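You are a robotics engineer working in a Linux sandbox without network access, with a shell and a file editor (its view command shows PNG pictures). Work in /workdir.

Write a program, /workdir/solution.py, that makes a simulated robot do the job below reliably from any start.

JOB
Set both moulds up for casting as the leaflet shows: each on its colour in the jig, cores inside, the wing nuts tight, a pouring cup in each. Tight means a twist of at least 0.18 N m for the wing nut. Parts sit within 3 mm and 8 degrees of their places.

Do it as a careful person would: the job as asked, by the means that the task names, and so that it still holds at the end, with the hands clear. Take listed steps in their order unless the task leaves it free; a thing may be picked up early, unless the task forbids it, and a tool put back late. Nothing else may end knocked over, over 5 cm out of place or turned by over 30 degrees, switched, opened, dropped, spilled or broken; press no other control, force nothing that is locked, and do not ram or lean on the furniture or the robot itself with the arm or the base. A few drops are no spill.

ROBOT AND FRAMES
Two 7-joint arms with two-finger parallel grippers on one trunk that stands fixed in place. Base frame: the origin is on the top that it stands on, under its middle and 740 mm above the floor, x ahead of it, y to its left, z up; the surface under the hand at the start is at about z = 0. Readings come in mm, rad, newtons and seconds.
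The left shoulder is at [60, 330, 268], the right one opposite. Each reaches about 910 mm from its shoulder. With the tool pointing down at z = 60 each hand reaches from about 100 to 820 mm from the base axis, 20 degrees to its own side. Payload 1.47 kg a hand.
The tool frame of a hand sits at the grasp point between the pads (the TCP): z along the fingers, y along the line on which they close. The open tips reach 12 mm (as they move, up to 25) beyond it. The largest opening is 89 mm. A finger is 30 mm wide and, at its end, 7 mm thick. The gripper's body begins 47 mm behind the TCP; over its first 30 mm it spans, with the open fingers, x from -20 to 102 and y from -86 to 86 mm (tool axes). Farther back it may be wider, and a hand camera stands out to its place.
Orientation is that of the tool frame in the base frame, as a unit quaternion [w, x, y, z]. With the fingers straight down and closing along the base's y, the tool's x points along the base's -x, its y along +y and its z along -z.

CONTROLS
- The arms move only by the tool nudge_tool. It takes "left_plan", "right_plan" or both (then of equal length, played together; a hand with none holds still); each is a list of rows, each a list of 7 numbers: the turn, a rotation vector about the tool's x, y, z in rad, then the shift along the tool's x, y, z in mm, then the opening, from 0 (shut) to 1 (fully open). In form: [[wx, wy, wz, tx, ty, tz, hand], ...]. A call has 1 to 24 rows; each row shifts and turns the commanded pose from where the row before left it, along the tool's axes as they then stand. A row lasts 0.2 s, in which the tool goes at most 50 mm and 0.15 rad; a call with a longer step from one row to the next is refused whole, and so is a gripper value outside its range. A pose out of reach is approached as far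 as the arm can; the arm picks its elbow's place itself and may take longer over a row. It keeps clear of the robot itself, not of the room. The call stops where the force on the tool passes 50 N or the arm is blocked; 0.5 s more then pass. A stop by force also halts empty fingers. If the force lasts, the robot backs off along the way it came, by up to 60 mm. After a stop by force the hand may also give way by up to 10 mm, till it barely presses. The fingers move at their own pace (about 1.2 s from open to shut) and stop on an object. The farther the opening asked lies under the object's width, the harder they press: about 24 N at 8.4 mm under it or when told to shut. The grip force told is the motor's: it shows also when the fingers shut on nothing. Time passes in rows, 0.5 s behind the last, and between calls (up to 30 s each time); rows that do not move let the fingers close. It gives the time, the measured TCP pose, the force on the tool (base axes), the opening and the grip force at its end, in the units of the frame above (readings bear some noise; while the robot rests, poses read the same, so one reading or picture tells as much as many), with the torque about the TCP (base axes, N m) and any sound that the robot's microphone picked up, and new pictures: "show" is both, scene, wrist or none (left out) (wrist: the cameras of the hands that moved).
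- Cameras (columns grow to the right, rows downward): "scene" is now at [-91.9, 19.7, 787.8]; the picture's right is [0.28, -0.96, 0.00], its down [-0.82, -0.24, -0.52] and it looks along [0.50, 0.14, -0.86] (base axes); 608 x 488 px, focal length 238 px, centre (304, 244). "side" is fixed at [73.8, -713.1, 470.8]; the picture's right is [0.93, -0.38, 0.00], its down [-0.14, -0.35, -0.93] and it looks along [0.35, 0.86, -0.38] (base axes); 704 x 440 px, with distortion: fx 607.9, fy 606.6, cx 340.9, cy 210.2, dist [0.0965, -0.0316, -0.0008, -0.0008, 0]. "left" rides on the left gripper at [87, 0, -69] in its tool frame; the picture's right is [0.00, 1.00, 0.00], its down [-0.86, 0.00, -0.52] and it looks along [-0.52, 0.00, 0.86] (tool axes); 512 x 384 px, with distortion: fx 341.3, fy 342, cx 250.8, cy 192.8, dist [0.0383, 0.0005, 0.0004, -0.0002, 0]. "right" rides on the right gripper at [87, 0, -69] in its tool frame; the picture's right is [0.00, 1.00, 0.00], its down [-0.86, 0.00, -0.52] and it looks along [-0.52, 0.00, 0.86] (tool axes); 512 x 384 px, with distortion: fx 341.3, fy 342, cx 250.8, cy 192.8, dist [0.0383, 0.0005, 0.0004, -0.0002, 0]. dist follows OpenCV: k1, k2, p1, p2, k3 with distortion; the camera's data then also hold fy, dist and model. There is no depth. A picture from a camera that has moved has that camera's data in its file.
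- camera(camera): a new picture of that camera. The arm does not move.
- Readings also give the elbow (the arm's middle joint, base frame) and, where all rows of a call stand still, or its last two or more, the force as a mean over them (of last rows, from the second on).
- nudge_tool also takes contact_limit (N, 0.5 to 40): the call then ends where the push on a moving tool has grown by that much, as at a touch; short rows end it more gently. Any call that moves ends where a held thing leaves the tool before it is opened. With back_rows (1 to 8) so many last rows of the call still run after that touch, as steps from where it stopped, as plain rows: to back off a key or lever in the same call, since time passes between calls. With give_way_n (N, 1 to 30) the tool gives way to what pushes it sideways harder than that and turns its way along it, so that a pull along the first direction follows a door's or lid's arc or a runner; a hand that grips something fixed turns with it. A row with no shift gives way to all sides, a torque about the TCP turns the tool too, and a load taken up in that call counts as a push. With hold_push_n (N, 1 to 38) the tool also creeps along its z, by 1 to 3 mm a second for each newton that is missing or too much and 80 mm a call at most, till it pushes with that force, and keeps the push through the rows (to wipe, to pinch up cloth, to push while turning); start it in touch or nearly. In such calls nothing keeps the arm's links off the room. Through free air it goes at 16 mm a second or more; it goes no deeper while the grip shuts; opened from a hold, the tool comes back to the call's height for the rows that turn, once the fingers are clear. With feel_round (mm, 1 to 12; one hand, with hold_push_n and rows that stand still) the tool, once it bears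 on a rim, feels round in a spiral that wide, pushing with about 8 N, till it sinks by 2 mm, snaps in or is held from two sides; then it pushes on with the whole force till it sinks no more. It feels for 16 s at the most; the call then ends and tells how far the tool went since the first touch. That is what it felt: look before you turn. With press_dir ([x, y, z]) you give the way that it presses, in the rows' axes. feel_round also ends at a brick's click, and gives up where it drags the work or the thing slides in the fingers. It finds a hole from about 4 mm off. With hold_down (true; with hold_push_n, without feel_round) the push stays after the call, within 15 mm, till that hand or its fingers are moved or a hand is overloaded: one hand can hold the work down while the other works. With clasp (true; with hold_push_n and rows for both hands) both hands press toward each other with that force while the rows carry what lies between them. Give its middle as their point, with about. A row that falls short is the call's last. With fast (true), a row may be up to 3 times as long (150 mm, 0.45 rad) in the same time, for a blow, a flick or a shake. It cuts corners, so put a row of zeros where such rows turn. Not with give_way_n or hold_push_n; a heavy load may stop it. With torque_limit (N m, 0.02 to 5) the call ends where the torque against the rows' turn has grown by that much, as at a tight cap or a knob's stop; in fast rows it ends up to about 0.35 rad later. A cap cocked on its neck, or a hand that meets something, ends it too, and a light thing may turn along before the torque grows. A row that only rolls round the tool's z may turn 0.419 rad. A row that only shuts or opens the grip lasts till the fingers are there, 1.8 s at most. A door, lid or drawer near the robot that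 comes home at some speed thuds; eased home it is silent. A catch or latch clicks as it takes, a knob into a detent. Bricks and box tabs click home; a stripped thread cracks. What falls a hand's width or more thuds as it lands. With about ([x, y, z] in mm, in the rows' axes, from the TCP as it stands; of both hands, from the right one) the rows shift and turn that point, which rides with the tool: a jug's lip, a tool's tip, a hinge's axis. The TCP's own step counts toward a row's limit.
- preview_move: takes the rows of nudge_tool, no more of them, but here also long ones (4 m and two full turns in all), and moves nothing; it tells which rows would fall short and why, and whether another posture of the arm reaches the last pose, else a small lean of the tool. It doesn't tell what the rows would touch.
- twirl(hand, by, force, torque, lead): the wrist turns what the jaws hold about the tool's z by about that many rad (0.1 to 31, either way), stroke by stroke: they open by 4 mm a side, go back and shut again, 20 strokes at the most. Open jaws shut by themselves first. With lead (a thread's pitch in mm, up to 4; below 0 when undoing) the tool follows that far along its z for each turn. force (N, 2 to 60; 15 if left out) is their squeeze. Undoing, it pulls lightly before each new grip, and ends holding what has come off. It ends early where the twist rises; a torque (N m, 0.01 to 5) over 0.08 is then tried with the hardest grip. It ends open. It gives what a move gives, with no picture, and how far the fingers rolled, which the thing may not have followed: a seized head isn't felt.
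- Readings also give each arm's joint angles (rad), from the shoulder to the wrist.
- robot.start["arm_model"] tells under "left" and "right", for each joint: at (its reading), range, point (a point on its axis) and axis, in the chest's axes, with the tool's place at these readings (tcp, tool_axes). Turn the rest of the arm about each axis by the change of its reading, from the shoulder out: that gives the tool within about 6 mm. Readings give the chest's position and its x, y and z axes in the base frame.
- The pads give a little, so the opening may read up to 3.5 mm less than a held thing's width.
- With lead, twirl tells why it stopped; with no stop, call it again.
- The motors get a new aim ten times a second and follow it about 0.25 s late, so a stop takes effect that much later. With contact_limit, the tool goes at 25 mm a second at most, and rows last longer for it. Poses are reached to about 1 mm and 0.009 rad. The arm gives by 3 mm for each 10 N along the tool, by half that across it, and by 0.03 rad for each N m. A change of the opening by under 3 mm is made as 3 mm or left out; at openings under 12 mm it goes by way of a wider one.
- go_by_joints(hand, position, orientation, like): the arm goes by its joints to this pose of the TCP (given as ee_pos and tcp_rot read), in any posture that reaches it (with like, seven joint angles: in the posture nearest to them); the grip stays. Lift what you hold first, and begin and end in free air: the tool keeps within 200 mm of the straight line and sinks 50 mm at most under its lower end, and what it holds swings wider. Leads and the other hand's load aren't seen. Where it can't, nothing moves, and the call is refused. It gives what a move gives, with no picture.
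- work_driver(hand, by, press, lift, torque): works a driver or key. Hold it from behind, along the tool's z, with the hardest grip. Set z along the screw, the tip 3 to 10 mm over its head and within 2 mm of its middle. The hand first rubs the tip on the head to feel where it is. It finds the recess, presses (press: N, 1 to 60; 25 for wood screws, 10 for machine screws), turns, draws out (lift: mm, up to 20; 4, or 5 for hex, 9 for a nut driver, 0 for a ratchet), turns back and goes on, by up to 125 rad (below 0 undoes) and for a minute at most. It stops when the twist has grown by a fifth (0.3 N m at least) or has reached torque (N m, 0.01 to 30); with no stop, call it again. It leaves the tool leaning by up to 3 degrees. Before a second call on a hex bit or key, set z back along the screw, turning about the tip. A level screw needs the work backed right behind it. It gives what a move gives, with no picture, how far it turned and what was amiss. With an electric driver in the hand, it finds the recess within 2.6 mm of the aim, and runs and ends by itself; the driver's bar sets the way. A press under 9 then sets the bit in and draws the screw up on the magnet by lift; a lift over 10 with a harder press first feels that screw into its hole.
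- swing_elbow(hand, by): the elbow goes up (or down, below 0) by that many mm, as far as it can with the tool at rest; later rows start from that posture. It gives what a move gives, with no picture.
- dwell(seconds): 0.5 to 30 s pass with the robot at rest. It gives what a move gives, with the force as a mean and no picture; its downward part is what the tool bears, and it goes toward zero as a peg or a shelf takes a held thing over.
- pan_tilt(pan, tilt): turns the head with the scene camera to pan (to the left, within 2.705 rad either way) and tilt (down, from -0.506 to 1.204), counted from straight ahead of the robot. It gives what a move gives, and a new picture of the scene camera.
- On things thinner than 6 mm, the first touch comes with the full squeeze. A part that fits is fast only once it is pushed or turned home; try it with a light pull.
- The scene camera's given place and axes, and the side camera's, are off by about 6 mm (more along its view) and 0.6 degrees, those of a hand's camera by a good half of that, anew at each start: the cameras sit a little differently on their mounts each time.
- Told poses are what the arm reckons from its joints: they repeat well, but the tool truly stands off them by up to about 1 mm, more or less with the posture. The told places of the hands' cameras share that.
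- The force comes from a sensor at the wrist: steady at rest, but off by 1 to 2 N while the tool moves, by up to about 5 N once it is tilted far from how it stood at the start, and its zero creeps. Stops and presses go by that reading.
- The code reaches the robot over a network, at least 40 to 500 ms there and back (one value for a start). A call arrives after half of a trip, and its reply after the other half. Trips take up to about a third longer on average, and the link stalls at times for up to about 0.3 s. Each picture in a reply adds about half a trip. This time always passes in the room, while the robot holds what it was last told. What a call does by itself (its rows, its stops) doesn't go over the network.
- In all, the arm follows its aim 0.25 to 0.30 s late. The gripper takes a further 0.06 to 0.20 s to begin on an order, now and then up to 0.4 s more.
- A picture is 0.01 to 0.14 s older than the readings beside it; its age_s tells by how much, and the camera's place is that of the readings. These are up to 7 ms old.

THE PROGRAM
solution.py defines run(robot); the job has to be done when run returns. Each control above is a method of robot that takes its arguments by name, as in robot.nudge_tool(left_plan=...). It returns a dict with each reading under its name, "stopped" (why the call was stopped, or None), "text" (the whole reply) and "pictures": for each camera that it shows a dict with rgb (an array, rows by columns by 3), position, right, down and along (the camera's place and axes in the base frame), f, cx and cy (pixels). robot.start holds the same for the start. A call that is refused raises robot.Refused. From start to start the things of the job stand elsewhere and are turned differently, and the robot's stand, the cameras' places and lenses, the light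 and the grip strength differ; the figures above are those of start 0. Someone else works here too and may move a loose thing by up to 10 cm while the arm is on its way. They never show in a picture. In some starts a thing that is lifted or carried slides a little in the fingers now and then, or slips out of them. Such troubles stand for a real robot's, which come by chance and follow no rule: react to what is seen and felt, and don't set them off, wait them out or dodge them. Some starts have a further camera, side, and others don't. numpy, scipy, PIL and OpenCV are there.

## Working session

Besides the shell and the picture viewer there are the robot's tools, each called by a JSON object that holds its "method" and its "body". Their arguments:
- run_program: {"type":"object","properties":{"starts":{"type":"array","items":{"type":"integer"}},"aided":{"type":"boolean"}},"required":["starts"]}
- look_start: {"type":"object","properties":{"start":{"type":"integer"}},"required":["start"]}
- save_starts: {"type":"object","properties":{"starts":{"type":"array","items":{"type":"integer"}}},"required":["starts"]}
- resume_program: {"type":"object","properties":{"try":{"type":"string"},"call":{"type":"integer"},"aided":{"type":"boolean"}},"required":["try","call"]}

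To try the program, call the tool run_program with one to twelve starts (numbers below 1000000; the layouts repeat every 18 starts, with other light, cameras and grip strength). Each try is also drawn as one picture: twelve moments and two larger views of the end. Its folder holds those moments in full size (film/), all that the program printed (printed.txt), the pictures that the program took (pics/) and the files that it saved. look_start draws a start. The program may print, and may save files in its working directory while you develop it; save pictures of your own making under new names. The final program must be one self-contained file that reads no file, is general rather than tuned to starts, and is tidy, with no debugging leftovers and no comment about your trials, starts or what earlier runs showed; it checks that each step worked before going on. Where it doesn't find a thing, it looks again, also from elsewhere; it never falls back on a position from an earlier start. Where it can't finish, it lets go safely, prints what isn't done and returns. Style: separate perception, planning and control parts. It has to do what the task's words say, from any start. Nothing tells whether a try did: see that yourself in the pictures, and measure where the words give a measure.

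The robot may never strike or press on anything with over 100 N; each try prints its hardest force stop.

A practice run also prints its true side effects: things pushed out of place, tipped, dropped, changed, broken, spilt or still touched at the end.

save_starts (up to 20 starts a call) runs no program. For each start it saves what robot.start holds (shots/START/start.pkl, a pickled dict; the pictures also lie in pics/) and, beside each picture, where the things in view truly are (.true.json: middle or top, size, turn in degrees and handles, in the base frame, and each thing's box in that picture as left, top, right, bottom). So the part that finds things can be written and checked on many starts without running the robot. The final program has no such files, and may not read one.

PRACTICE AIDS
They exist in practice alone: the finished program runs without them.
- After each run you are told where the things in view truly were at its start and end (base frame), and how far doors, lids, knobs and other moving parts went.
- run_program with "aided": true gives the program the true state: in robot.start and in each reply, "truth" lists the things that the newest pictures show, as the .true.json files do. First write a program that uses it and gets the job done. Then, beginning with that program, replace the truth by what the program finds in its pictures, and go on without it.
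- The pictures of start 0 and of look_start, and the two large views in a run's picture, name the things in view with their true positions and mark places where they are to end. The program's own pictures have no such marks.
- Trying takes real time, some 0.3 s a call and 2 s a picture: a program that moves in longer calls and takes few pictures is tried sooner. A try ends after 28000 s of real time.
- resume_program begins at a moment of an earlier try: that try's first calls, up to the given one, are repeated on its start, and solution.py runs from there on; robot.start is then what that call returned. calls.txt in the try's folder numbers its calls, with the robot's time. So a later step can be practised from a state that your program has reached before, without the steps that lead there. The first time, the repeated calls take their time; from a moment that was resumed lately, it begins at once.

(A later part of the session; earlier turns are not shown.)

```bash
cd /workdir; ls; wc -l src/*.py; cat build.py; cat dev/log.py; cat src/00_head.py src/10_geometry.py src/20_models.py
```

```text
_all.py
a.txt
b.txt
build.py
dataset.py
dev
lib.py
m1.png
m2.png
mont.py
pics
replay.py
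runs
shots
solution.py
src
start0
t_bias.py
t_cal.py
t_col.py
t_det.py
t_geo.py
t_geo2.py
t_jig.py
t_off.py
t_seed.py
truth.py
   16 src/00_head.py
  228 src/10_geometry.py
  144 src/20_models.py
  294 src/30_vision.py
   31 src/35_scene.py
  135 src/36_parts.py
  118 src/38_bench.py
  204 src/40_planning.py
  107 src/50_control.py
  214 src/55_work.py
   70 src/60_job.py
 1561 total
import sys,glob
src=''.join(open(f).read() for f in sorted(glob.glob('/workdir/src/[0-9]*.py')))
for name in sys.argv[1:]: src+=open(f'/workdir/dev/{name}.py').read()
open('/workdir/solution.py','w').write(src)
compile(src,'solution.py','exec')


def LOG(*words):
    with open('log.txt', 'a') as file, np.printoptions(precision=2, suppress=True, linewidth=200):
        print(*words, file=file)

_read = Hand.read
def _keep(self, reply):
    self.last = reply
    return _read(self, reply)
Hand.read = _keep

import pickle, atexit
LOOKS = []
_look = Hand.look
def _saved_look(self):
    view = _look(self)
    w = WORKER[0]
    pack = lambda t: (getattr(t.shape, 'name', 'leaflet' if t.shape is LEAFLET else None), t.pose)
    LOOKS.append(1)
    pickle.dump(dict(pic=self.last['pictures'][self.side], side=self.side, mount=self.camera.mount_error, grey=self.camera.grey, gap=self.gap, pose=self.pose,
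                     held=self.held and pack(self.held), jig=w.bench.jig_pose, loose=[pack(t) for t in w.bench.loose], placed=[pack(t) for t in w.bench.placed],
                     furniture=[pack(t) for t in w.bench.furniture], truth=self.last.get('truth')), open(f'look{len(LOOKS):03d}.pkl', 'wb'))
    if self.jig_pose is not None and self.camera.grey is not None: LOG(f'  look{len(LOOKS):03d}')
    return view
Hand.look = _saved_look
WORKER = []
_init = Worker.__init__
def _winit(self, robot):
    WORKER.append(self); _init(self, robot)
Worker.__init__ = _winit
"""Sets two moulds up for casting in the jig, in the order of the leaflet.

Lengths are in mm and angles in rad. A pose is a 4 x 4 matrix in the base frame.
The sections are: geometry, models, perception, planning, control and the job.
"""
import itertools
from dataclasses import dataclass, field, replace
from functools import cached_property, lru_cache

import cv2
import numpy as np
from scipy.ndimage import map_coordinates
from scipy.optimize import least_squares
from scipy.spatial import ConvexHull
from scipy.spatial.transform import Rotation


# ----------------------------------------------------------------------------
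# Geometry
# ----------------------------------------------------------------------------

DEG = np.pi / 180
inverse = np.linalg.inv
norm = np.linalg.norm


def frame(position=(0, 0, 0), axes=np.eye(3)):
    pose = np.eye(4)
    pose[:3, :3], pose[:3, 3] = axes, position
    return pose


def shift(x=0.0, y=0.0, z=0.0):
    return frame((x, y, z))


def turn(x=0.0, y=0.0, z=0.0):
    """The pose that turns by this rotation vector."""
    return frame(axes=cv2.Rodrigues(np.array([x, y, z], float))[0])


def turn_of(pose):
    return Rotation.from_matrix(pose[:3, :3]).as_rotvec()


def yaw_of(pose):
    return np.arctan2(pose[1, 0] - pose[0, 1], pose[0, 0] + pose[1, 1])


def lean_of(pose):
    """The angle between a pose's z and the vertical."""
    return np.arccos(np.clip(pose[2, 2], -1, 1))


def apply(pose, points):
    return np.asarray(points, float) @ pose[:3, :3].T + pose[:3, 3]


def at(pose, position):
    return frame(position, pose[:3, :3])


def raised(pose, height):
    return shift(z=height) @ pose


def blend(start, end, share):
    step = turn(*share * turn_of(inverse(start) @ end))
    return at(start @ step, start[:3, 3] + share * (end[:3, 3] - start[:3, 3]))


def apart(first, second):
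    """The distance and the angle between two poses."""
    step = inverse(first) @ second
    return norm(step[:3, 3]), norm(turn_of(step))


def flat_distance(first, second):
    return norm(np.subtract(first[:2], second[:2]))


class Edges:
    """Points along edges, with each one's direction, length and the two faces that meet there."""

    def __init__(self, table):
        self.table = table
        self.points, self.tangents = table[:, 0:3], table[:, 3:6]
        self.face_a, self.face_b, self.lengths = table[:, 6:9], table[:, 9:12], table[:, 12]
        self.sharp = table[:, 13] > 0

    @staticmethod
    def along(start, end, face_a, face_b, sharp, spacing):
        length = norm(end - start)
        count = max(1, round(length / spacing))
        points = start + np.outer((np.arange(count) + 0.5) / count, end - start)
        rest = np.r_[(end - start) / length, face_a, face_b, length / count, sharp]
        return np.c_[points, np.tile(rest, (count, 1))]

    def moved(self, pose):
        turned = [vectors @ pose[:3, :3].T for vectors in (self.tangents, self.face_a, self.face_b)]
        return Edges(np.hstack([apply(pose, self.points), *turned, self.table[:, 12:]]))

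    def __getitem__(self, chosen):
        return Edges(self.table[chosen])

    def __len__(self):
        return len(self.table)


class Solid:
    """The convex hull of some corners."""

    def __init__(self, corners, spacing=2.5):
        self.hull = ConvexHull(np.asarray(corners, float))
        self.corners = self.hull.points[self.hull.vertices]
        self.planes = np.unique(self.hull.equations.round(5), axis=0)
        self.spacing = spacing

    @cached_property
    def edges(self):
        hull, tables = self.hull, []
        for face, neighbours in enumerate(hull.neighbors):
            for other in neighbours[neighbours > face]:
                face_a, face_b = hull.equations[[face, other], :3]
                if face_a @ face_b < np.cos(DEG):
                    ends = hull.points[np.intersect1d(hull.simplices[face], hull.simplices[other])]
                    sharp = face_a @ face_b < np.cos(25 * DEG)
                    tables.append(Edges.along(*ends, face_a, face_b, sharp, self.spacing))
        return Edges(np.vstack(tables))

    def distance(self, points):
        """A lower bound of each point's distance from the solid; negative inside it."""
        return (points @ self.planes[:, :3].T + self.planes[:, 3]).max(axis=1)

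    def hides(self, points, eye, margin=-0.3):
        """Which of the points the solid, grown by the margin, hides from the eye."""
        start = points @ self.planes[:, :3].T + self.planes[:, 3] - margin
        end = self.planes[:, :3] @ eye + self.planes[:, 3] - margin
        crossing = start / np.where(start == end, 1e-9, start - end)
        enters = np.where(start > 0, np.where(end < 0, crossing, 2), 0).max(axis=1)
        leaves = np.where((start <= 0) & (end > 0), crossing, 1).min(axis=1)
        return enters < leaves


def ring(radius, z, x=0.0, y=0.0, sides=28):
    angles = np.arange(sides) * 2 * np.pi / sides
    return np.c_[x + radius * np.cos(angles), y + radius * np.sin(angles), np.full(sides, z)]


def rectangle(length, width, z, x=0.0, y=0.0):
    signs = ((1, 1), (-1, 1), (-1, -1), (1, -1))
    return np.array([(x + i * length / 2, y + j * width / 2, z) for i, j in signs])


def lathe(profile, x=0.0, y=0.0, sides=28, spacing=2.5):
    """A round solid from its (radius, height) pairs."""
    return Solid(np.vstack([ring(radius, z, x, y, sides) for radius, z in profile]), spacing)


def box(xs, ys, zs, spacing=2.5):
    return Solid(list(itertools.product(xs, ys, zs)), spacing)


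def slab(length, width, height, bevel):
    """A block with bevelled corners that stands on z = 0."""
    sizes = ((length, width - 2 * bevel), (length - 2 * bevel, width))
    return Solid(np.vstack([rectangle(*size, z) for size in sizes for z in (0, height)]))


def marking(corners, facing=1):
    """The edge of a hole or of a coloured patch in a level face that looks up (1) or down (-1)."""
    face = np.array([0, 0, facing])
    sides = zip(corners, np.roll(corners, -1, axis=0))
    return np.vstack([Edges.along(start, end, face, face, True, 2.5) for start, end in sides])


class Shape:
    """A rigid body made of convex solids and of markings on their faces."""

    def __init__(self, solids, markings=()):
        self.solids, self.markings = solids, list(markings)
        self.corners = np.vstack([solid.corners for solid in solids])
        self.centre = (self.corners.min(axis=0) + self.corners.max(axis=0)) / 2
        self.radius = norm(self.corners - self.centre, axis=1).max()

    @cached_property
    def edges(self):
        return Edges(np.vstack([solid.edges.table for solid in self.solids] + self.markings))

    @cached_property
    def skin(self):
        """Points on the surface, for clearance checks."""
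        return np.vstack([self.corners, self.edges.points])

    def distance(self, points):
        return np.min([solid.distance(points) for solid in self.solids], axis=0)


@dataclass(eq=False, frozen=True)
class Thing:
    """A shape at a pose; the score tells how well the pictures bear it out."""
    shape: Shape
    pose: np.ndarray = field(default_factory=frame)
    score: float = 0.0

    @cached_property
    def centre(self):
        return apply(self.pose, self.shape.centre)

    @cached_property
    def corners(self):
        return apply(self.pose, self.shape.corners)

    @cached_property
    def skin(self):
        return apply(self.pose, self.shape.skin)

    @cached_property
    def bounds(self):
        return self.corners.min(axis=0), self.corners.max(axis=0)

    def moved(self, motion):
        return replace(self, pose=motion @ self.pose)

    def distance(self, points):
        return self.shape.distance(apply(inverse(self.pose), points))


def merged(things):
    """One shape made of several things."""
    return Shape([Solid(apply(thing.pose, solid.corners)) for thing in things for solid in thing.shape.solids],
                 [Edges(table).moved(thing.pose).table for thing in things for table in thing.shape.markings])


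def clearance(movers, obstacles, enough):
    """The least distance between two sets of things, or `enough` if it is more."""
    least = enough
    for pair in itertools.product(movers, obstacles):
        for first, second in (pair, pair[::-1]):
            low, high = second.bounds[0] - enough, second.bounds[1] + enough
            if (first.bounds[1] > low).all() and (first.bounds[0] < high).all():
                near = first.skin[((first.skin > low) & (first.skin < high)).all(axis=1)]
                least = min(least, second.distance(near).min(initial=enough))
    return least

# ----------------------------------------------------------------------------
# Models of the parts, the jig and the hand
# ----------------------------------------------------------------------------

BOARD_THICKNESS = 9.0
PLATE_THICKNESS = 14.0
HALF_HEIGHT = 20.0
BAR_THICKNESS = 10.0
MOULD_OFFSET = 36.0
STUD_OFFSET = 90.0
STUD_HEIGHT = 57.0
CAVITY_DEPTH = 10.0
CAVITIES = {"pink": [(12.2, 0.0)], "green": [(7.2, 19.0), (7.2, -19.0)]}
PINS = ((32, -15), (-32, 15))


@dataclass(frozen=True, eq=False)
class Grip:
    """A pair of opposite faces: their distance, their (x, z) points, and the turn about z that lays them across y."""
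    width: float
    contacts: np.ndarray
    yaw: float = 0.0


def face_points(xs, zs):
    return np.array([(x, 0, z) for x in xs for z in np.arange(zs[0], zs[1] + 0.1, 0.5)])


class Part(Shape):
    """A kind of loose part. Its frame sits under its middle, as it stands in the finished set-up.

    rests: the other ways in which it can lie. safe_lean: from how far it falls back onto its foot.
    """

    def __init__(self, name, colour, solids, markings=(), grips=(), is_round=False, rests=(), safe_lean=0.0):
        super().__init__(solids, markings)
        self.name, self.colour, self.grips, self.is_round = name, colour, grips, is_round
        self.rests, self.safe_lean = [frame(), *rests], safe_lean
        self.spins = [turn(z=yaw * DEG) for yaw in range(0, 360, 15 if is_round else 180)]


def mould_half(colour, lower):
    solids = [slab(84, 48, HALF_HEIGHT, 2)]
    if lower:
        solids += [lathe([(4.2, HALF_HEIGHT), (3, HALF_HEIGHT + 5)], *xy, sides=16) for xy in PINS]
        holes = [marking(ring(radius, HALF_HEIGHT, x)) for radius, x in CAVITIES[colour]]
    else:
        holes = [marking(ring(5.8, HALF_HEIGHT))]
        holes += [marking(ring(radius, 0, x), -1) for radius, x in CAVITIES[colour]]
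        holes += [marking(ring(4.5, 0, *xy), -1) for xy in PINS]
    grips = [Grip(48, face_points(range(-38, 39, 4), (0, HALF_HEIGHT)))]
    return Part(f"{'lower' if lower else 'upper'} {colour} mould half", colour, solids, holes, grips)


def core(size, radius, safe_lean):
    body = lathe([(radius - 0.8, 0), (radius, 0.8), (radius, 16), (radius - 2.6, 19)])
    return Part(f"{size} brass core", "brass", [body], grips=[Grip(2 * radius, face_points([0], (1, 16)))],
                is_round=True, rests=[turn(y=90 * DEG)], safe_lean=safe_lean)


def clamp_bar():
    holes = [marking(ring(radius, z, side * x), facing)
             for radius, x in ((4.5, STUD_OFFSET), (7, MOULD_OFFSET))
             for side in (1, -1) for z, facing in ((BAR_THICKNESS, 1), (0, -1))]
    grips = [Grip(46, face_points(range(-96, 97, 4), (0, BAR_THICKNESS)))]
    return Part("clamp bar", "wood", [slab(208, 46, BAR_THICKNESS, 4)], holes, grips)


def wing_nut():
    wing = ((7, 2), (19, 12), (18.7, 21), (13.3, 21), (7, 11))
    wings = [Solid([(side * x, y, z) for x, z in wing for y in (-1.8, 1.8)], 1.8) for side in (1, -1)]
    bore = [marking(ring(4.1, 11.5)), marking(ring(4.1, 0), -1)]
    grips = [Grip(17.4, face_points([0], (0, 11.5))), Grip(38, face_points([0], (12, 21)), 90 * DEG)]
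    return Part("wing nut", "grey", [lathe([(8.8, 0), (7.6, 11.5)]), *wings], bore, grips,
                rests=[turn(x=98 * DEG)], safe_lean=24 * DEG)


def pouring_cup():
    stem, bowl = lathe([(4, 0), (5.2, 1.5), (5.2, 18)]), lathe([(5.2, 18), (16, 29), (16, 41)])
    return Part("pouring cup", "grey", [stem, bowl], [marking(ring(14.3, 41))], [Grip(32, face_points([0], (29, 41)))],
                is_round=True, rests=[turn(y=69.5 * DEG), turn(y=90 * DEG), turn(y=180 * DEG)])


LOWER = {colour: mould_half(colour, True) for colour in CAVITIES}
UPPER = {colour: mould_half(colour, False) for colour in CAVITIES}
CORE = {"pink": core("large", 11.9, 28 * DEG), "green": core("small", 6.9, 19 * DEG)}
BAR, NUT, CUP = clamp_bar(), wing_nut(), pouring_cup()
CUP_STAND = Part("cup stand", "wood", [box((-15, 15), (-15, 15), (0, 12))], [marking(ring(6, 12))])
STOCK = {LOWER["pink"]: 1, UPPER["pink"]: 1, LOWER["green"]: 1, UPPER["green"]: 1, BAR: 1, CUP_STAND: 2,
         CORE["pink"]: 1, CORE["green"]: 2, CUP: 2, NUT: 2}

# The jig's frame sits on the middle of its plate; its y points from the pink patch to the green one.
SIDE_OF = {"green": 1, "pink": -1}
PATCHES = [marking(rectangle(74, 40, 0, y=side * MOULD_OFFSET)) for side in (1, -1)]
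POSTS = [solid for y in (STUD_OFFSET, -STUD_OFFSET)
         for solid in (lathe([(7.5, 0), (7.5, 39)], y=y, sides=6),
                       lathe([(4, 39), (4, STUD_HEIGHT - 1), (3.1, STUD_HEIGHT)], y=y, sides=16))]
JIG = Shape([box((-55, 55), (-105, 105), (-PLATE_THICKNESS, 0)), *POSTS], PATCHES)

BOARD = Shape([box((-135, 185), (-400, 400), (-PLATE_THICKNESS - BOARD_THICKNESS, -PLATE_THICKNESS), 8)])

# The leaflet's frame sits on the middle of its lower edge; it leans back along x.
LEAFLET_WIDTH, LEAFLET_SLOPE = 420.0, 32 * DEG
LEAFLET = Shape([Solid([(x, side * LEAFLET_WIDTH / 2, z) for side in (1, -1)
                        for x, z in ((0, 0), (265 * np.tan(LEAFLET_SLOPE), 265), (193, 0))], 6)])

TABLE = Thing(Shape([box((-500, 1200), (-1200, 1200), (-50, 0), 1000)]))
ROBOT_FOOT = Shape([lathe([(64, 0), (64, 16)], sides=16, spacing=10),
                    lathe([(48, 0), (48, 330)], sides=16, spacing=15)])

FULL_GAP = 88.8
TOOL_DOWN = turn(y=np.pi)
CAMERA_MOUNT = frame((86.7, 0, -69.4), turn(y=-31.2 * DEG)[:3, :3] @ turn(z=90 * DEG)[:3, :3])


def tip_depth(gap):
    """How far the finger tips reach beyond the TCP; they swing on 55 mm links."""
    return np.sqrt(55 ** 2 - (gap / 2 - 8.9) ** 2) - 30.0


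@lru_cache(maxsize=None)
def finger_shape(gap):
    """Both fingers with their links, in the tool's frame."""
    pieces = (
        [(11, 0, 0), (15, 0, 4), (15, 0, 38), (11, 7, 0), (15, 7, 4), (15, 7, 38)],
        [(8, 0, 9), (8, 13.5, 9), (8, 0, 42), (8, 13.5, 42)],
        [(14, 4, 40), (14, 14, 40), (14, 31, 57), (14, 31, 68), (14, 4, 68)],
        [(7, 31, 57), (7, 49, 77), (7, 20, 95), (7, 20, 65)],
    )
    tip = tip_depth(gap)
    return Shape([Solid([(front * x, side * (gap / 2 + out), tip - back)
                         for x, out, back in piece for front in (1, -1)], 4)
                  for piece in pieces for side in (1, -1)])


HAND_BODY = Shape([
    Solid(np.vstack([rectangle(48, 100, -47), rectangle(66, 100, -110), ring(38, -150, sides=12)]), 12),
    lathe([(45, -150), (50, -280)], sides=12, spacing=20),
    Solid([(x, y, z) for x, z in ((95, -50), (111, -72), (90, -84), (75, -62)) for y in (-14, 14)], 8),
    Solid([(x, y, z) for x, z in ((88, -80), (76, -70), (36, -112), (36, -100)) for y in (-6, 6)], 12),
    box((-58, -30), (-20, 20), (-122, -82), 10),
])
```

```bash
cd /workdir; cat src/30_vision.py src/35_scene.py
```

```text
# ----------------------------------------------------------------------------
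# Perception: cameras and the fitting of shapes to the edges in their pictures
# ----------------------------------------------------------------------------

UNSUPPORTED_EDGE_COST = 0.25
SEARCH_BORDER = 80


class Camera:
    """What has been learnt about one camera: how it sits on its mount, and its colour cast."""

    def __init__(self):
        self.mount_error = frame()
        self.grey = None


class View:
    """One picture. A hand's view knows the tool's pose and the fingers that stand in its way."""

    def __init__(self, picture, camera, gap=None):
        self.rgb, self.camera = picture["rgb"], camera
        left, _, right = np.linalg.svd(np.array([picture[axis] for axis in ("right", "down", "along")]).T)
        self.told = frame(picture["position"], left @ right)
        self.focal = np.array([picture["f"], picture.get("fy", picture["f"])])
        self.middle = np.array([picture["cx"], picture["cy"]])
        self.distortion = np.array(picture.get("dist", np.zeros(5)), float)
        self.size = np.array(self.rgb.shape[1::-1])
        self.tool = self.told @ inverse(CAMERA_MOUNT)
        self.fingers = [] if gap is None else [Thing(finger_shape(round(gap)), self.tool)]

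    @property
    def pose(self):
        return self.told @ self.camera.mount_error

    @property
    def eye(self):
        return self.pose[:3, 3]

    def project(self, points):
        pose = self.pose
        local = (np.asarray(points, float) - pose[:3, 3]) @ pose[:3, :3]
        depth = np.maximum(local[..., 2], 1.0)
        x, y = np.clip(local[..., 0] / depth, -3, 3), np.clip(local[..., 1] / depth, -3, 3)
        k1, k2, p1, p2, k3 = self.distortion
        square = np.minimum(x * x + y * y, 1.5)
        gain = 1 + square * (k1 + square * (k2 + square * k3))
        bent = (x * gain + 2 * p1 * x * y + p2 * (square + 2 * x * x),
                y * gain + 2 * p2 * x * y + p1 * (square + 2 * y * y))
        return np.stack(bent, axis=-1) * self.focal + self.middle

    def rays(self, pixels):
        plain = (np.asarray(pixels, float).reshape(-1, 1, 2) - self.middle) / self.focal
        straight = cv2.undistortPoints(plain, np.eye(3), self.distortion).reshape(-1, 2)
        return np.c_[straight, np.ones(len(straight))] @ self.pose[:3, :3].T

    def on_level(self, pixels, z):
        """Where the rays through these pixels meet the level plane at height z."""
        rays = self.rays(pixels)
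        return self.eye + rays * (z - self.eye[2]) / np.minimum(rays[:, 2:], -1e-3)

    def scale(self, point):
        """Pixels per mm at a point."""
        return self.focal[0] / max(1.0, (point - self.eye) @ self.pose[:3, 2])

    def inside(self, pixels, border=3):
        return ((pixels >= border) & (pixels < self.size - 1 - border)).all(axis=-1)

    def silhouette(self, things, grow=0):
        mask = np.zeros(self.rgb.shape[:2], np.uint8)
        for thing in things:
            for solid in thing.shape.solids:
                pixels = self.project(apply(thing.pose, solid.corners)).round().astype(np.int32)
                cv2.fillConvexPoly(mask, cv2.convexHull(pixels), 1)
        return cv2.dilate(mask, disc(grow)) > 0

    def lookup(self, mask, pixels):
        columns, rows = np.moveaxis(np.clip(pixels.round().astype(int), 0, self.size - 1), -1, 0)
        return mask[rows, columns]

    def clear(self, pixels):
        return self.inside(pixels) & ~self.lookup(self.finger_mask, pixels)

    def read(self, mask, points):
        """For each point: 1 where it lies on the mask, 0 where off it, and NaN where it can't be seen."""
        pixels = self.project(points)
        return np.where(self.clear(pixels), self.lookup(mask, pixels), np.nan)

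    def shows(self, thing):
        """The share of a thing's corners that lie in the picture and clear of the fingers."""
        return self.clear(self.project(thing.corners)).mean()

    @cached_property
    def finger_mask(self):
        return self.silhouette(self.fingers, grow=4)

    @cached_property
    def smooth(self):
        return cv2.GaussianBlur(self.rgb.astype(np.float32), (0, 0), 0.7)

    @cached_property
    def colours(self):
        """A mask for each colour of the set, told apart after taking out the camera's cast."""
        red, green, blue = np.moveaxis(np.log(self.smooth * self.camera.grey.mean() / self.camera.grey + 4), 2, 0)
        warm, cool = red - green, blue - green
        grey = (np.abs(warm) < 0.09) & (np.abs(cool + 0.03) < 0.12)
        return {"green": (warm < -0.18) & (cool < -0.08), "pink": (warm + cool > 0.28) & (warm > 0.2),
                "brass": cool < -0.42, "wood": (warm > 0.07) & (cool < -0.28), "grey": grey,
                "paper": grey & (green > np.log(self.camera.grey.mean()) + 0.35), "blue": cool - warm > 0.25}

    @cached_property
    def light(self):
        """The picture in linear light, where blur does not move an edge."""
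        return cv2.GaussianBlur((self.rgb.astype(np.float32) / 255) ** 2.2, (0, 0), 0.7)

    @cached_property
    def edge_field(self):
        """Per pixel, the clearer of the edges in brightness and in hue; see edge_vectors."""
        logs = np.log(cv2.GaussianBlur(self.smooth, (0, 0), 0.6) + 15)
        plain, hue = edge_vectors(self.smooth, 3), edge_vectors(logs - logs.mean(axis=2, keepdims=True), 0.018)
        return np.where(norm(plain, axis=2, keepdims=True) > norm(hue, axis=2, keepdims=True), plain, hue)

    @cached_property
    def wide_edge_field(self):
        return cv2.copyMakeBorder(cv2.GaussianBlur(self.edge_field, (0, 0), 1.2), *[SEARCH_BORDER] * 4, 0)


def edge_vectors(image, noise):
    """Per pixel, the strength of the edge there (0 to 1) as a vector at twice its normal's angle."""
    dx, dy = (cv2.Scharr(image, -1, *order, scale=1 / 32) for order in ((1, 0), (0, 1)))
    doubled = np.dstack([(dx * dx - dy * dy).sum(axis=2), (2 * dx * dy).sum(axis=2)])
    energy = norm(doubled, axis=2) + 1e-9
    slope = np.sqrt(energy)
    strength = (slope / (cv2.dilate(slope, disc(2)) + noise)) ** 2
    return doubled * (strength / energy)[..., None]


def disc(radius):
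    return cv2.getStructuringElement(cv2.MORPH_ELLIPSE, (2 * radius + 1, 2 * radius + 1))


def sample(image, pixels):
    """The image's channels at pixel positions that need not be whole."""
    where = [pixels[..., 1], pixels[..., 0]]
    return np.stack([map_coordinates(image[..., channel], where, order=1, mode="nearest")
                     for channel in range(image.shape[2])], axis=-1)


def may_hide(blocker, thing, eye):
    """A quick test by bounding spheres."""
    sight, offset = thing.centre - eye, blocker.centre - eye
    share = np.clip(offset @ sight / (sight @ sight), 0, 1)
    return norm(offset - share * sight) < blocker.shape.radius + thing.shape.radius


class Outline:
    """The edges of a thing that a view shows, as points of the shape with their pixels and normals."""

    def __init__(self, view, thing, blockers=(), edges=None):
        eye = apply(inverse(thing.pose), view.eye)
        edges = thing.shape.edges if edges is None else edges
        sight = eye - edges.points
        front_a, front_b = (np.einsum("ij,ij->i", face, sight) > 0 for face in (edges.face_a, edges.face_b))
        edges = edges[np.where(edges.sharp, front_a | front_b, front_a ^ front_b)]
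        if len(thing.shape.solids) > 1:
            edges = edges[~np.any([solid.hides(edges.points, eye) for solid in thing.shape.solids], axis=0)]
        at_hand = norm(thing.centre - view.tool[:3, 3]) < thing.shape.radius + 60
        for other in [other for other in blockers if may_hide(other, thing, view.eye)] + view.fingers * int(at_hand):
            points = apply(inverse(other.pose) @ thing.pose, edges.points)
            other_eye = apply(inverse(other.pose), view.eye)
            edges = edges[~np.any([solid.hides(points, other_eye, 0.4) for solid in other.shape.solids], axis=0)]
        pixels = view.project(apply(thing.pose, edges.points))
        along = view.project(apply(thing.pose, edges.points + 0.1 * edges.tangents)) - pixels
        stretch = norm(along, axis=1) + 1e-9
        kept = view.inside(pixels) if at_hand else view.clear(pixels)
        self.view, self.points, self.pixels = view, edges.points[kept], pixels[kept]
        self.normals = (along[:, ::-1] * (1, -1) / stretch[:, None])[kept]
        self.lengths = (edges.lengths * stretch * 10)[kept]
        lit = np.maximum(edges.face_a @ thing.pose[2, :3], edges.face_b @ thing.pose[2, :3]) > 0.8
        self.expected = self.lengths @ np.where(lit, 1, 0.5)[kept]

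    @property
    def doubled(self):
        x, y = self.normals.T
        return np.c_[x * x - y * y, 2 * x * y] * self.lengths[:, None]

    def support(self):
        """How many pixels of the outline the picture bears out, and how many it should; unlit edges count less."""
        return float((sample(self.view.edge_field, self.pixels) * self.doubled).sum()), self.expected

    def rough_score(self):
        """A score that forgives an error of a pixel or two."""
        support = (sample(self.view.wide_edge_field, self.pixels + SEARCH_BORDER) * self.doubled).sum()
        return support - 0.5 * UNSUPPORTED_EDGE_COST * self.expected

    def best_shift(self, reach):
        """The shift in pixels that lays the outline best on the picture's edges, and how well."""
        pixels = self.pixels.round().astype(int)
        low, high = pixels.min(axis=0), pixels.max(axis=0) + 1
        pattern = np.zeros((*(high - low)[::-1], 2), np.float32)
        np.add.at(pattern, tuple((pixels - low).T[::-1]), self.doubled)
        (left, top), (right, bottom) = low - reach + SEARCH_BORDER, high + reach + SEARCH_BORDER
        scores = cv2.matchTemplate(self.view.wide_edge_field[top:bottom, left:right], pattern, cv2.TM_CCORR)
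        _, best, _, offset = cv2.minMaxLoc(scores)
        return np.array(offset) - reach, best - 0.5 * UNSUPPORTED_EDGE_COST * self.expected

    def nearby_edges(self, reach):
        """For each point, the pixel of the picture's edge within reach along its normal, and a weight."""
        steps = np.arange(-reach - 1.5, reach + 1.6, 0.5)
        line = self.pixels[:, None] + steps[:, None] * self.normals[:, None]
        seen, light = (sample(image, line) for image in (self.view.smooth, self.view.light))
        slope, light_slope = (norm(profile[:, 2:] - profile[:, :-2], axis=2) for profile in (seen, light))
        steps, each = steps[1:-1], np.arange(len(line))
        is_peak = (slope[:, 1:-1] >= slope[:, :-2]) & (slope[:, 1:-1] >= slope[:, 2:])
        appeal = is_peak * np.sqrt(slope[:, 1:-1]) * np.exp(-0.5 * (steps[1:-1] / reach) ** 2)
        peak = np.clip(appeal.argmax(axis=1) + 1, 2, len(steps) - 3)
        strength = slope[each, peak] * (appeal.max(axis=1) > 0)
        peak = peak - 1 + np.array([light_slope[each, peak + step] for step in (-1, 0, 1)]).argmax(axis=0)
        before, here, after = (light_slope[each, peak + step] for step in (-1, 0, 1))
        fraction = np.clip(0.5 * (before - after) / np.minimum(before - 2 * here + after, -1e-9), -1, 1)
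        found = self.pixels + (steps[peak] + 0.5 * fraction)[:, None] * self.normals
        return found, self.lengths / 3 * strength ** 2 / (strength ** 2 + 12 ** 2)


def judge(views, thing, blockers=()):
    """Scores a thing: the edge length that the views bear out, less a cost for all of its length."""
    support, length = np.sum([Outline(view, thing, blockers).support() for view in views], axis=0)
    return replace(thing, score=support - UNSUPPORTED_EDGE_COST * length), support / max(length, 1.0)


def refine(views, thing, slack, blockers=(), axes=np.eye(3), reaches=(3, 2, 1.5, 1.5)):
    """Fits a thing's pose to the views' edges. slack: how far it may be off, along and about the axes."""
    stiffness = np.diag(1 / np.square(slack))
    moved = np.zeros(6)
    for reach in reaches:
        slopes, misses, weights = [], [], []
        for view in views:
            outline = Outline(view, thing, blockers)
            if len(outline.points):
                found, weight = outline.nearby_edges(reach)
                points = apply(thing.pose, outline.points)
                pull = np.stack([((view.project(points + 0.1 * axis) - outline.pixels) * outline.normals).sum(axis=1)
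                                 for axis in np.eye(3)], axis=1) * 10
                slopes.append(np.c_[pull @ axes, np.cross(points - thing.centre, pull) @ axes])
                misses.append(((found - outline.pixels) * outline.normals).sum(axis=1))
                weights.append(weight)
        if not slopes:
            break
        slope, miss, weight = np.vstack(slopes), np.concatenate(misses), np.concatenate(weights)
        step = np.zeros(6)
        for spread in reach * np.array([1, 0.5, 0.3, 0.25]):
            trust = weight / (1 + ((miss - slope @ step) / spread) ** 2) / 0.4 ** 2
            step = np.linalg.solve(slope.T @ (slope * trust[:, None]) + stiffness,
                                   slope.T @ (trust * miss) - stiffness @ moved)
        moved += step
        motion = shift(*thing.centre + axes @ step[:3]) @ turn(*axes @ step[3:]) @ shift(*-thing.centre)
        thing = replace(thing, pose=motion @ thing.pose)
    return judge(views, thing, blockers)[0]


def slide(view, thing, reach, blockers=()):
    """Slides a thing on its level by up to reach pixels to where it suits the view best."""
    outline = Outline(view, thing, blockers)
    if len(outline.points) < 8:
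        return replace(thing, score=-np.inf)
    offset, score = outline.best_shift(int(min(reach, SEARCH_BORDER)))
    centre = view.on_level(view.project(thing.centre) + offset, thing.centre[2])[0]
    return Thing(thing.shape, shift(*centre - thing.centre) @ thing.pose, score)


def calibrate(views, jig):
    """Finds a hand camera's mount error and the jig's pose together, from several views of the patches."""
    camera, patches, start = views[0].camera, Edges(np.vstack(PATCHES)), jig.pose
    slack = np.array([30, 30, 1.5, 0.2, 3.5, 3.5, 5, 0.006, 0.006, 0.006])
    known = np.r_[np.zeros(4), camera.mount_error[:3, 3], turn_of(camera.mount_error)]

    def take(values):
        camera.mount_error = shift(*values[4:7]) @ turn(*values[7:])
        return Thing(JIG, shift(*values[:3]) @ start @ turn(z=values[3]))

    def misses(values):
        pose = take(values).pose
        return np.concatenate([((outline.view.project(apply(pose, outline.points)) - found) * outline.normals).sum(1)
                               for outline, found, _ in seen])

    for reach in (20, 12, 8, 5, 3, 2, 2):
        outlines = [Outline(view, take(known), edges=patches) for view in views]
        seen = [(outline, *outline.nearby_edges(reach)) for outline in outlines if len(outline.points)]
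        weight = np.minimum(np.concatenate([weight for _, _, weight in seen]), 1)
        for spread in (reach / 2, reach / 4):
            trust = np.sqrt(weight / (1 + (misses(known) / spread) ** 2))
            known = least_squares(lambda values: np.r_[trust * misses(values), 1.5 * values / slack],
                                  known, x_scale=slack, max_nfev=3).x
    return take(known), float(np.median(np.abs(misses(known))))

def blobs(mask, least_area):
    count, labels, stats, centres = cv2.connectedComponentsWithStats(mask.astype(np.uint8))
    return [(labels == index, centres[index]) for index in range(1, count)
            if stats[index, cv2.CC_STAT_AREA] >= least_area]


def redness(colours):
    return np.log((colours[..., 0] + 8) / (colours[..., 1] + 8))


def find_jig(view):
    """Looks for the jig round each green blob; its other patch has to be pink."""
    height = BOARD_THICKNESS + PLATE_THICKNESS
    green = (redness(view.smooth) < -0.08) & (view.smooth[..., 1] > 1.08 * view.smooth[..., 2] + 5)
    found = []
    for blob, pixel in blobs(green, 30):
        centre = view.on_level(pixel, height)[0]
        scale = view.scale(centre)
        if 0.3 < blob.sum() / scale ** 2 / (74 * 40) < 1.6:
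            poses = [frame(centre) @ turn(z=yaw * DEG) @ shift(y=-MOULD_OFFSET) for yaw in range(0, 360, 5)]
            found += [slide(view, Thing(JIG, pose), 2 + 6 * scale) for pose in poses]
    for jig in sorted(found, key=lambda thing: -thing.score)[:12]:
        jig = refine([view], jig, (10, 10, 4, 1e-4, 1e-4, 0.1), reaches=(6, 3, 2, 1.5))
        spots = [(0, MOULD_OFFSET, 0), (0, -MOULD_OFFSET, 0), (0, 0, 0), (35, 80, 0), (-35, -80, 0)]
        colours = sample(view.smooth, view.project(apply(jig.pose, spots)))
        red, bright = redness(colours), colours.sum(axis=1)
        if (red[1:] > red[0] + 0.25).all() and bright[1] > 1.2 * bright[2:].max() and judge([view], jig)[1] > 0.3:
            return Thing(JIG, at(jig.pose, view.on_level(view.project(jig.pose[:3, 3]), height)[0]))
    return None
```

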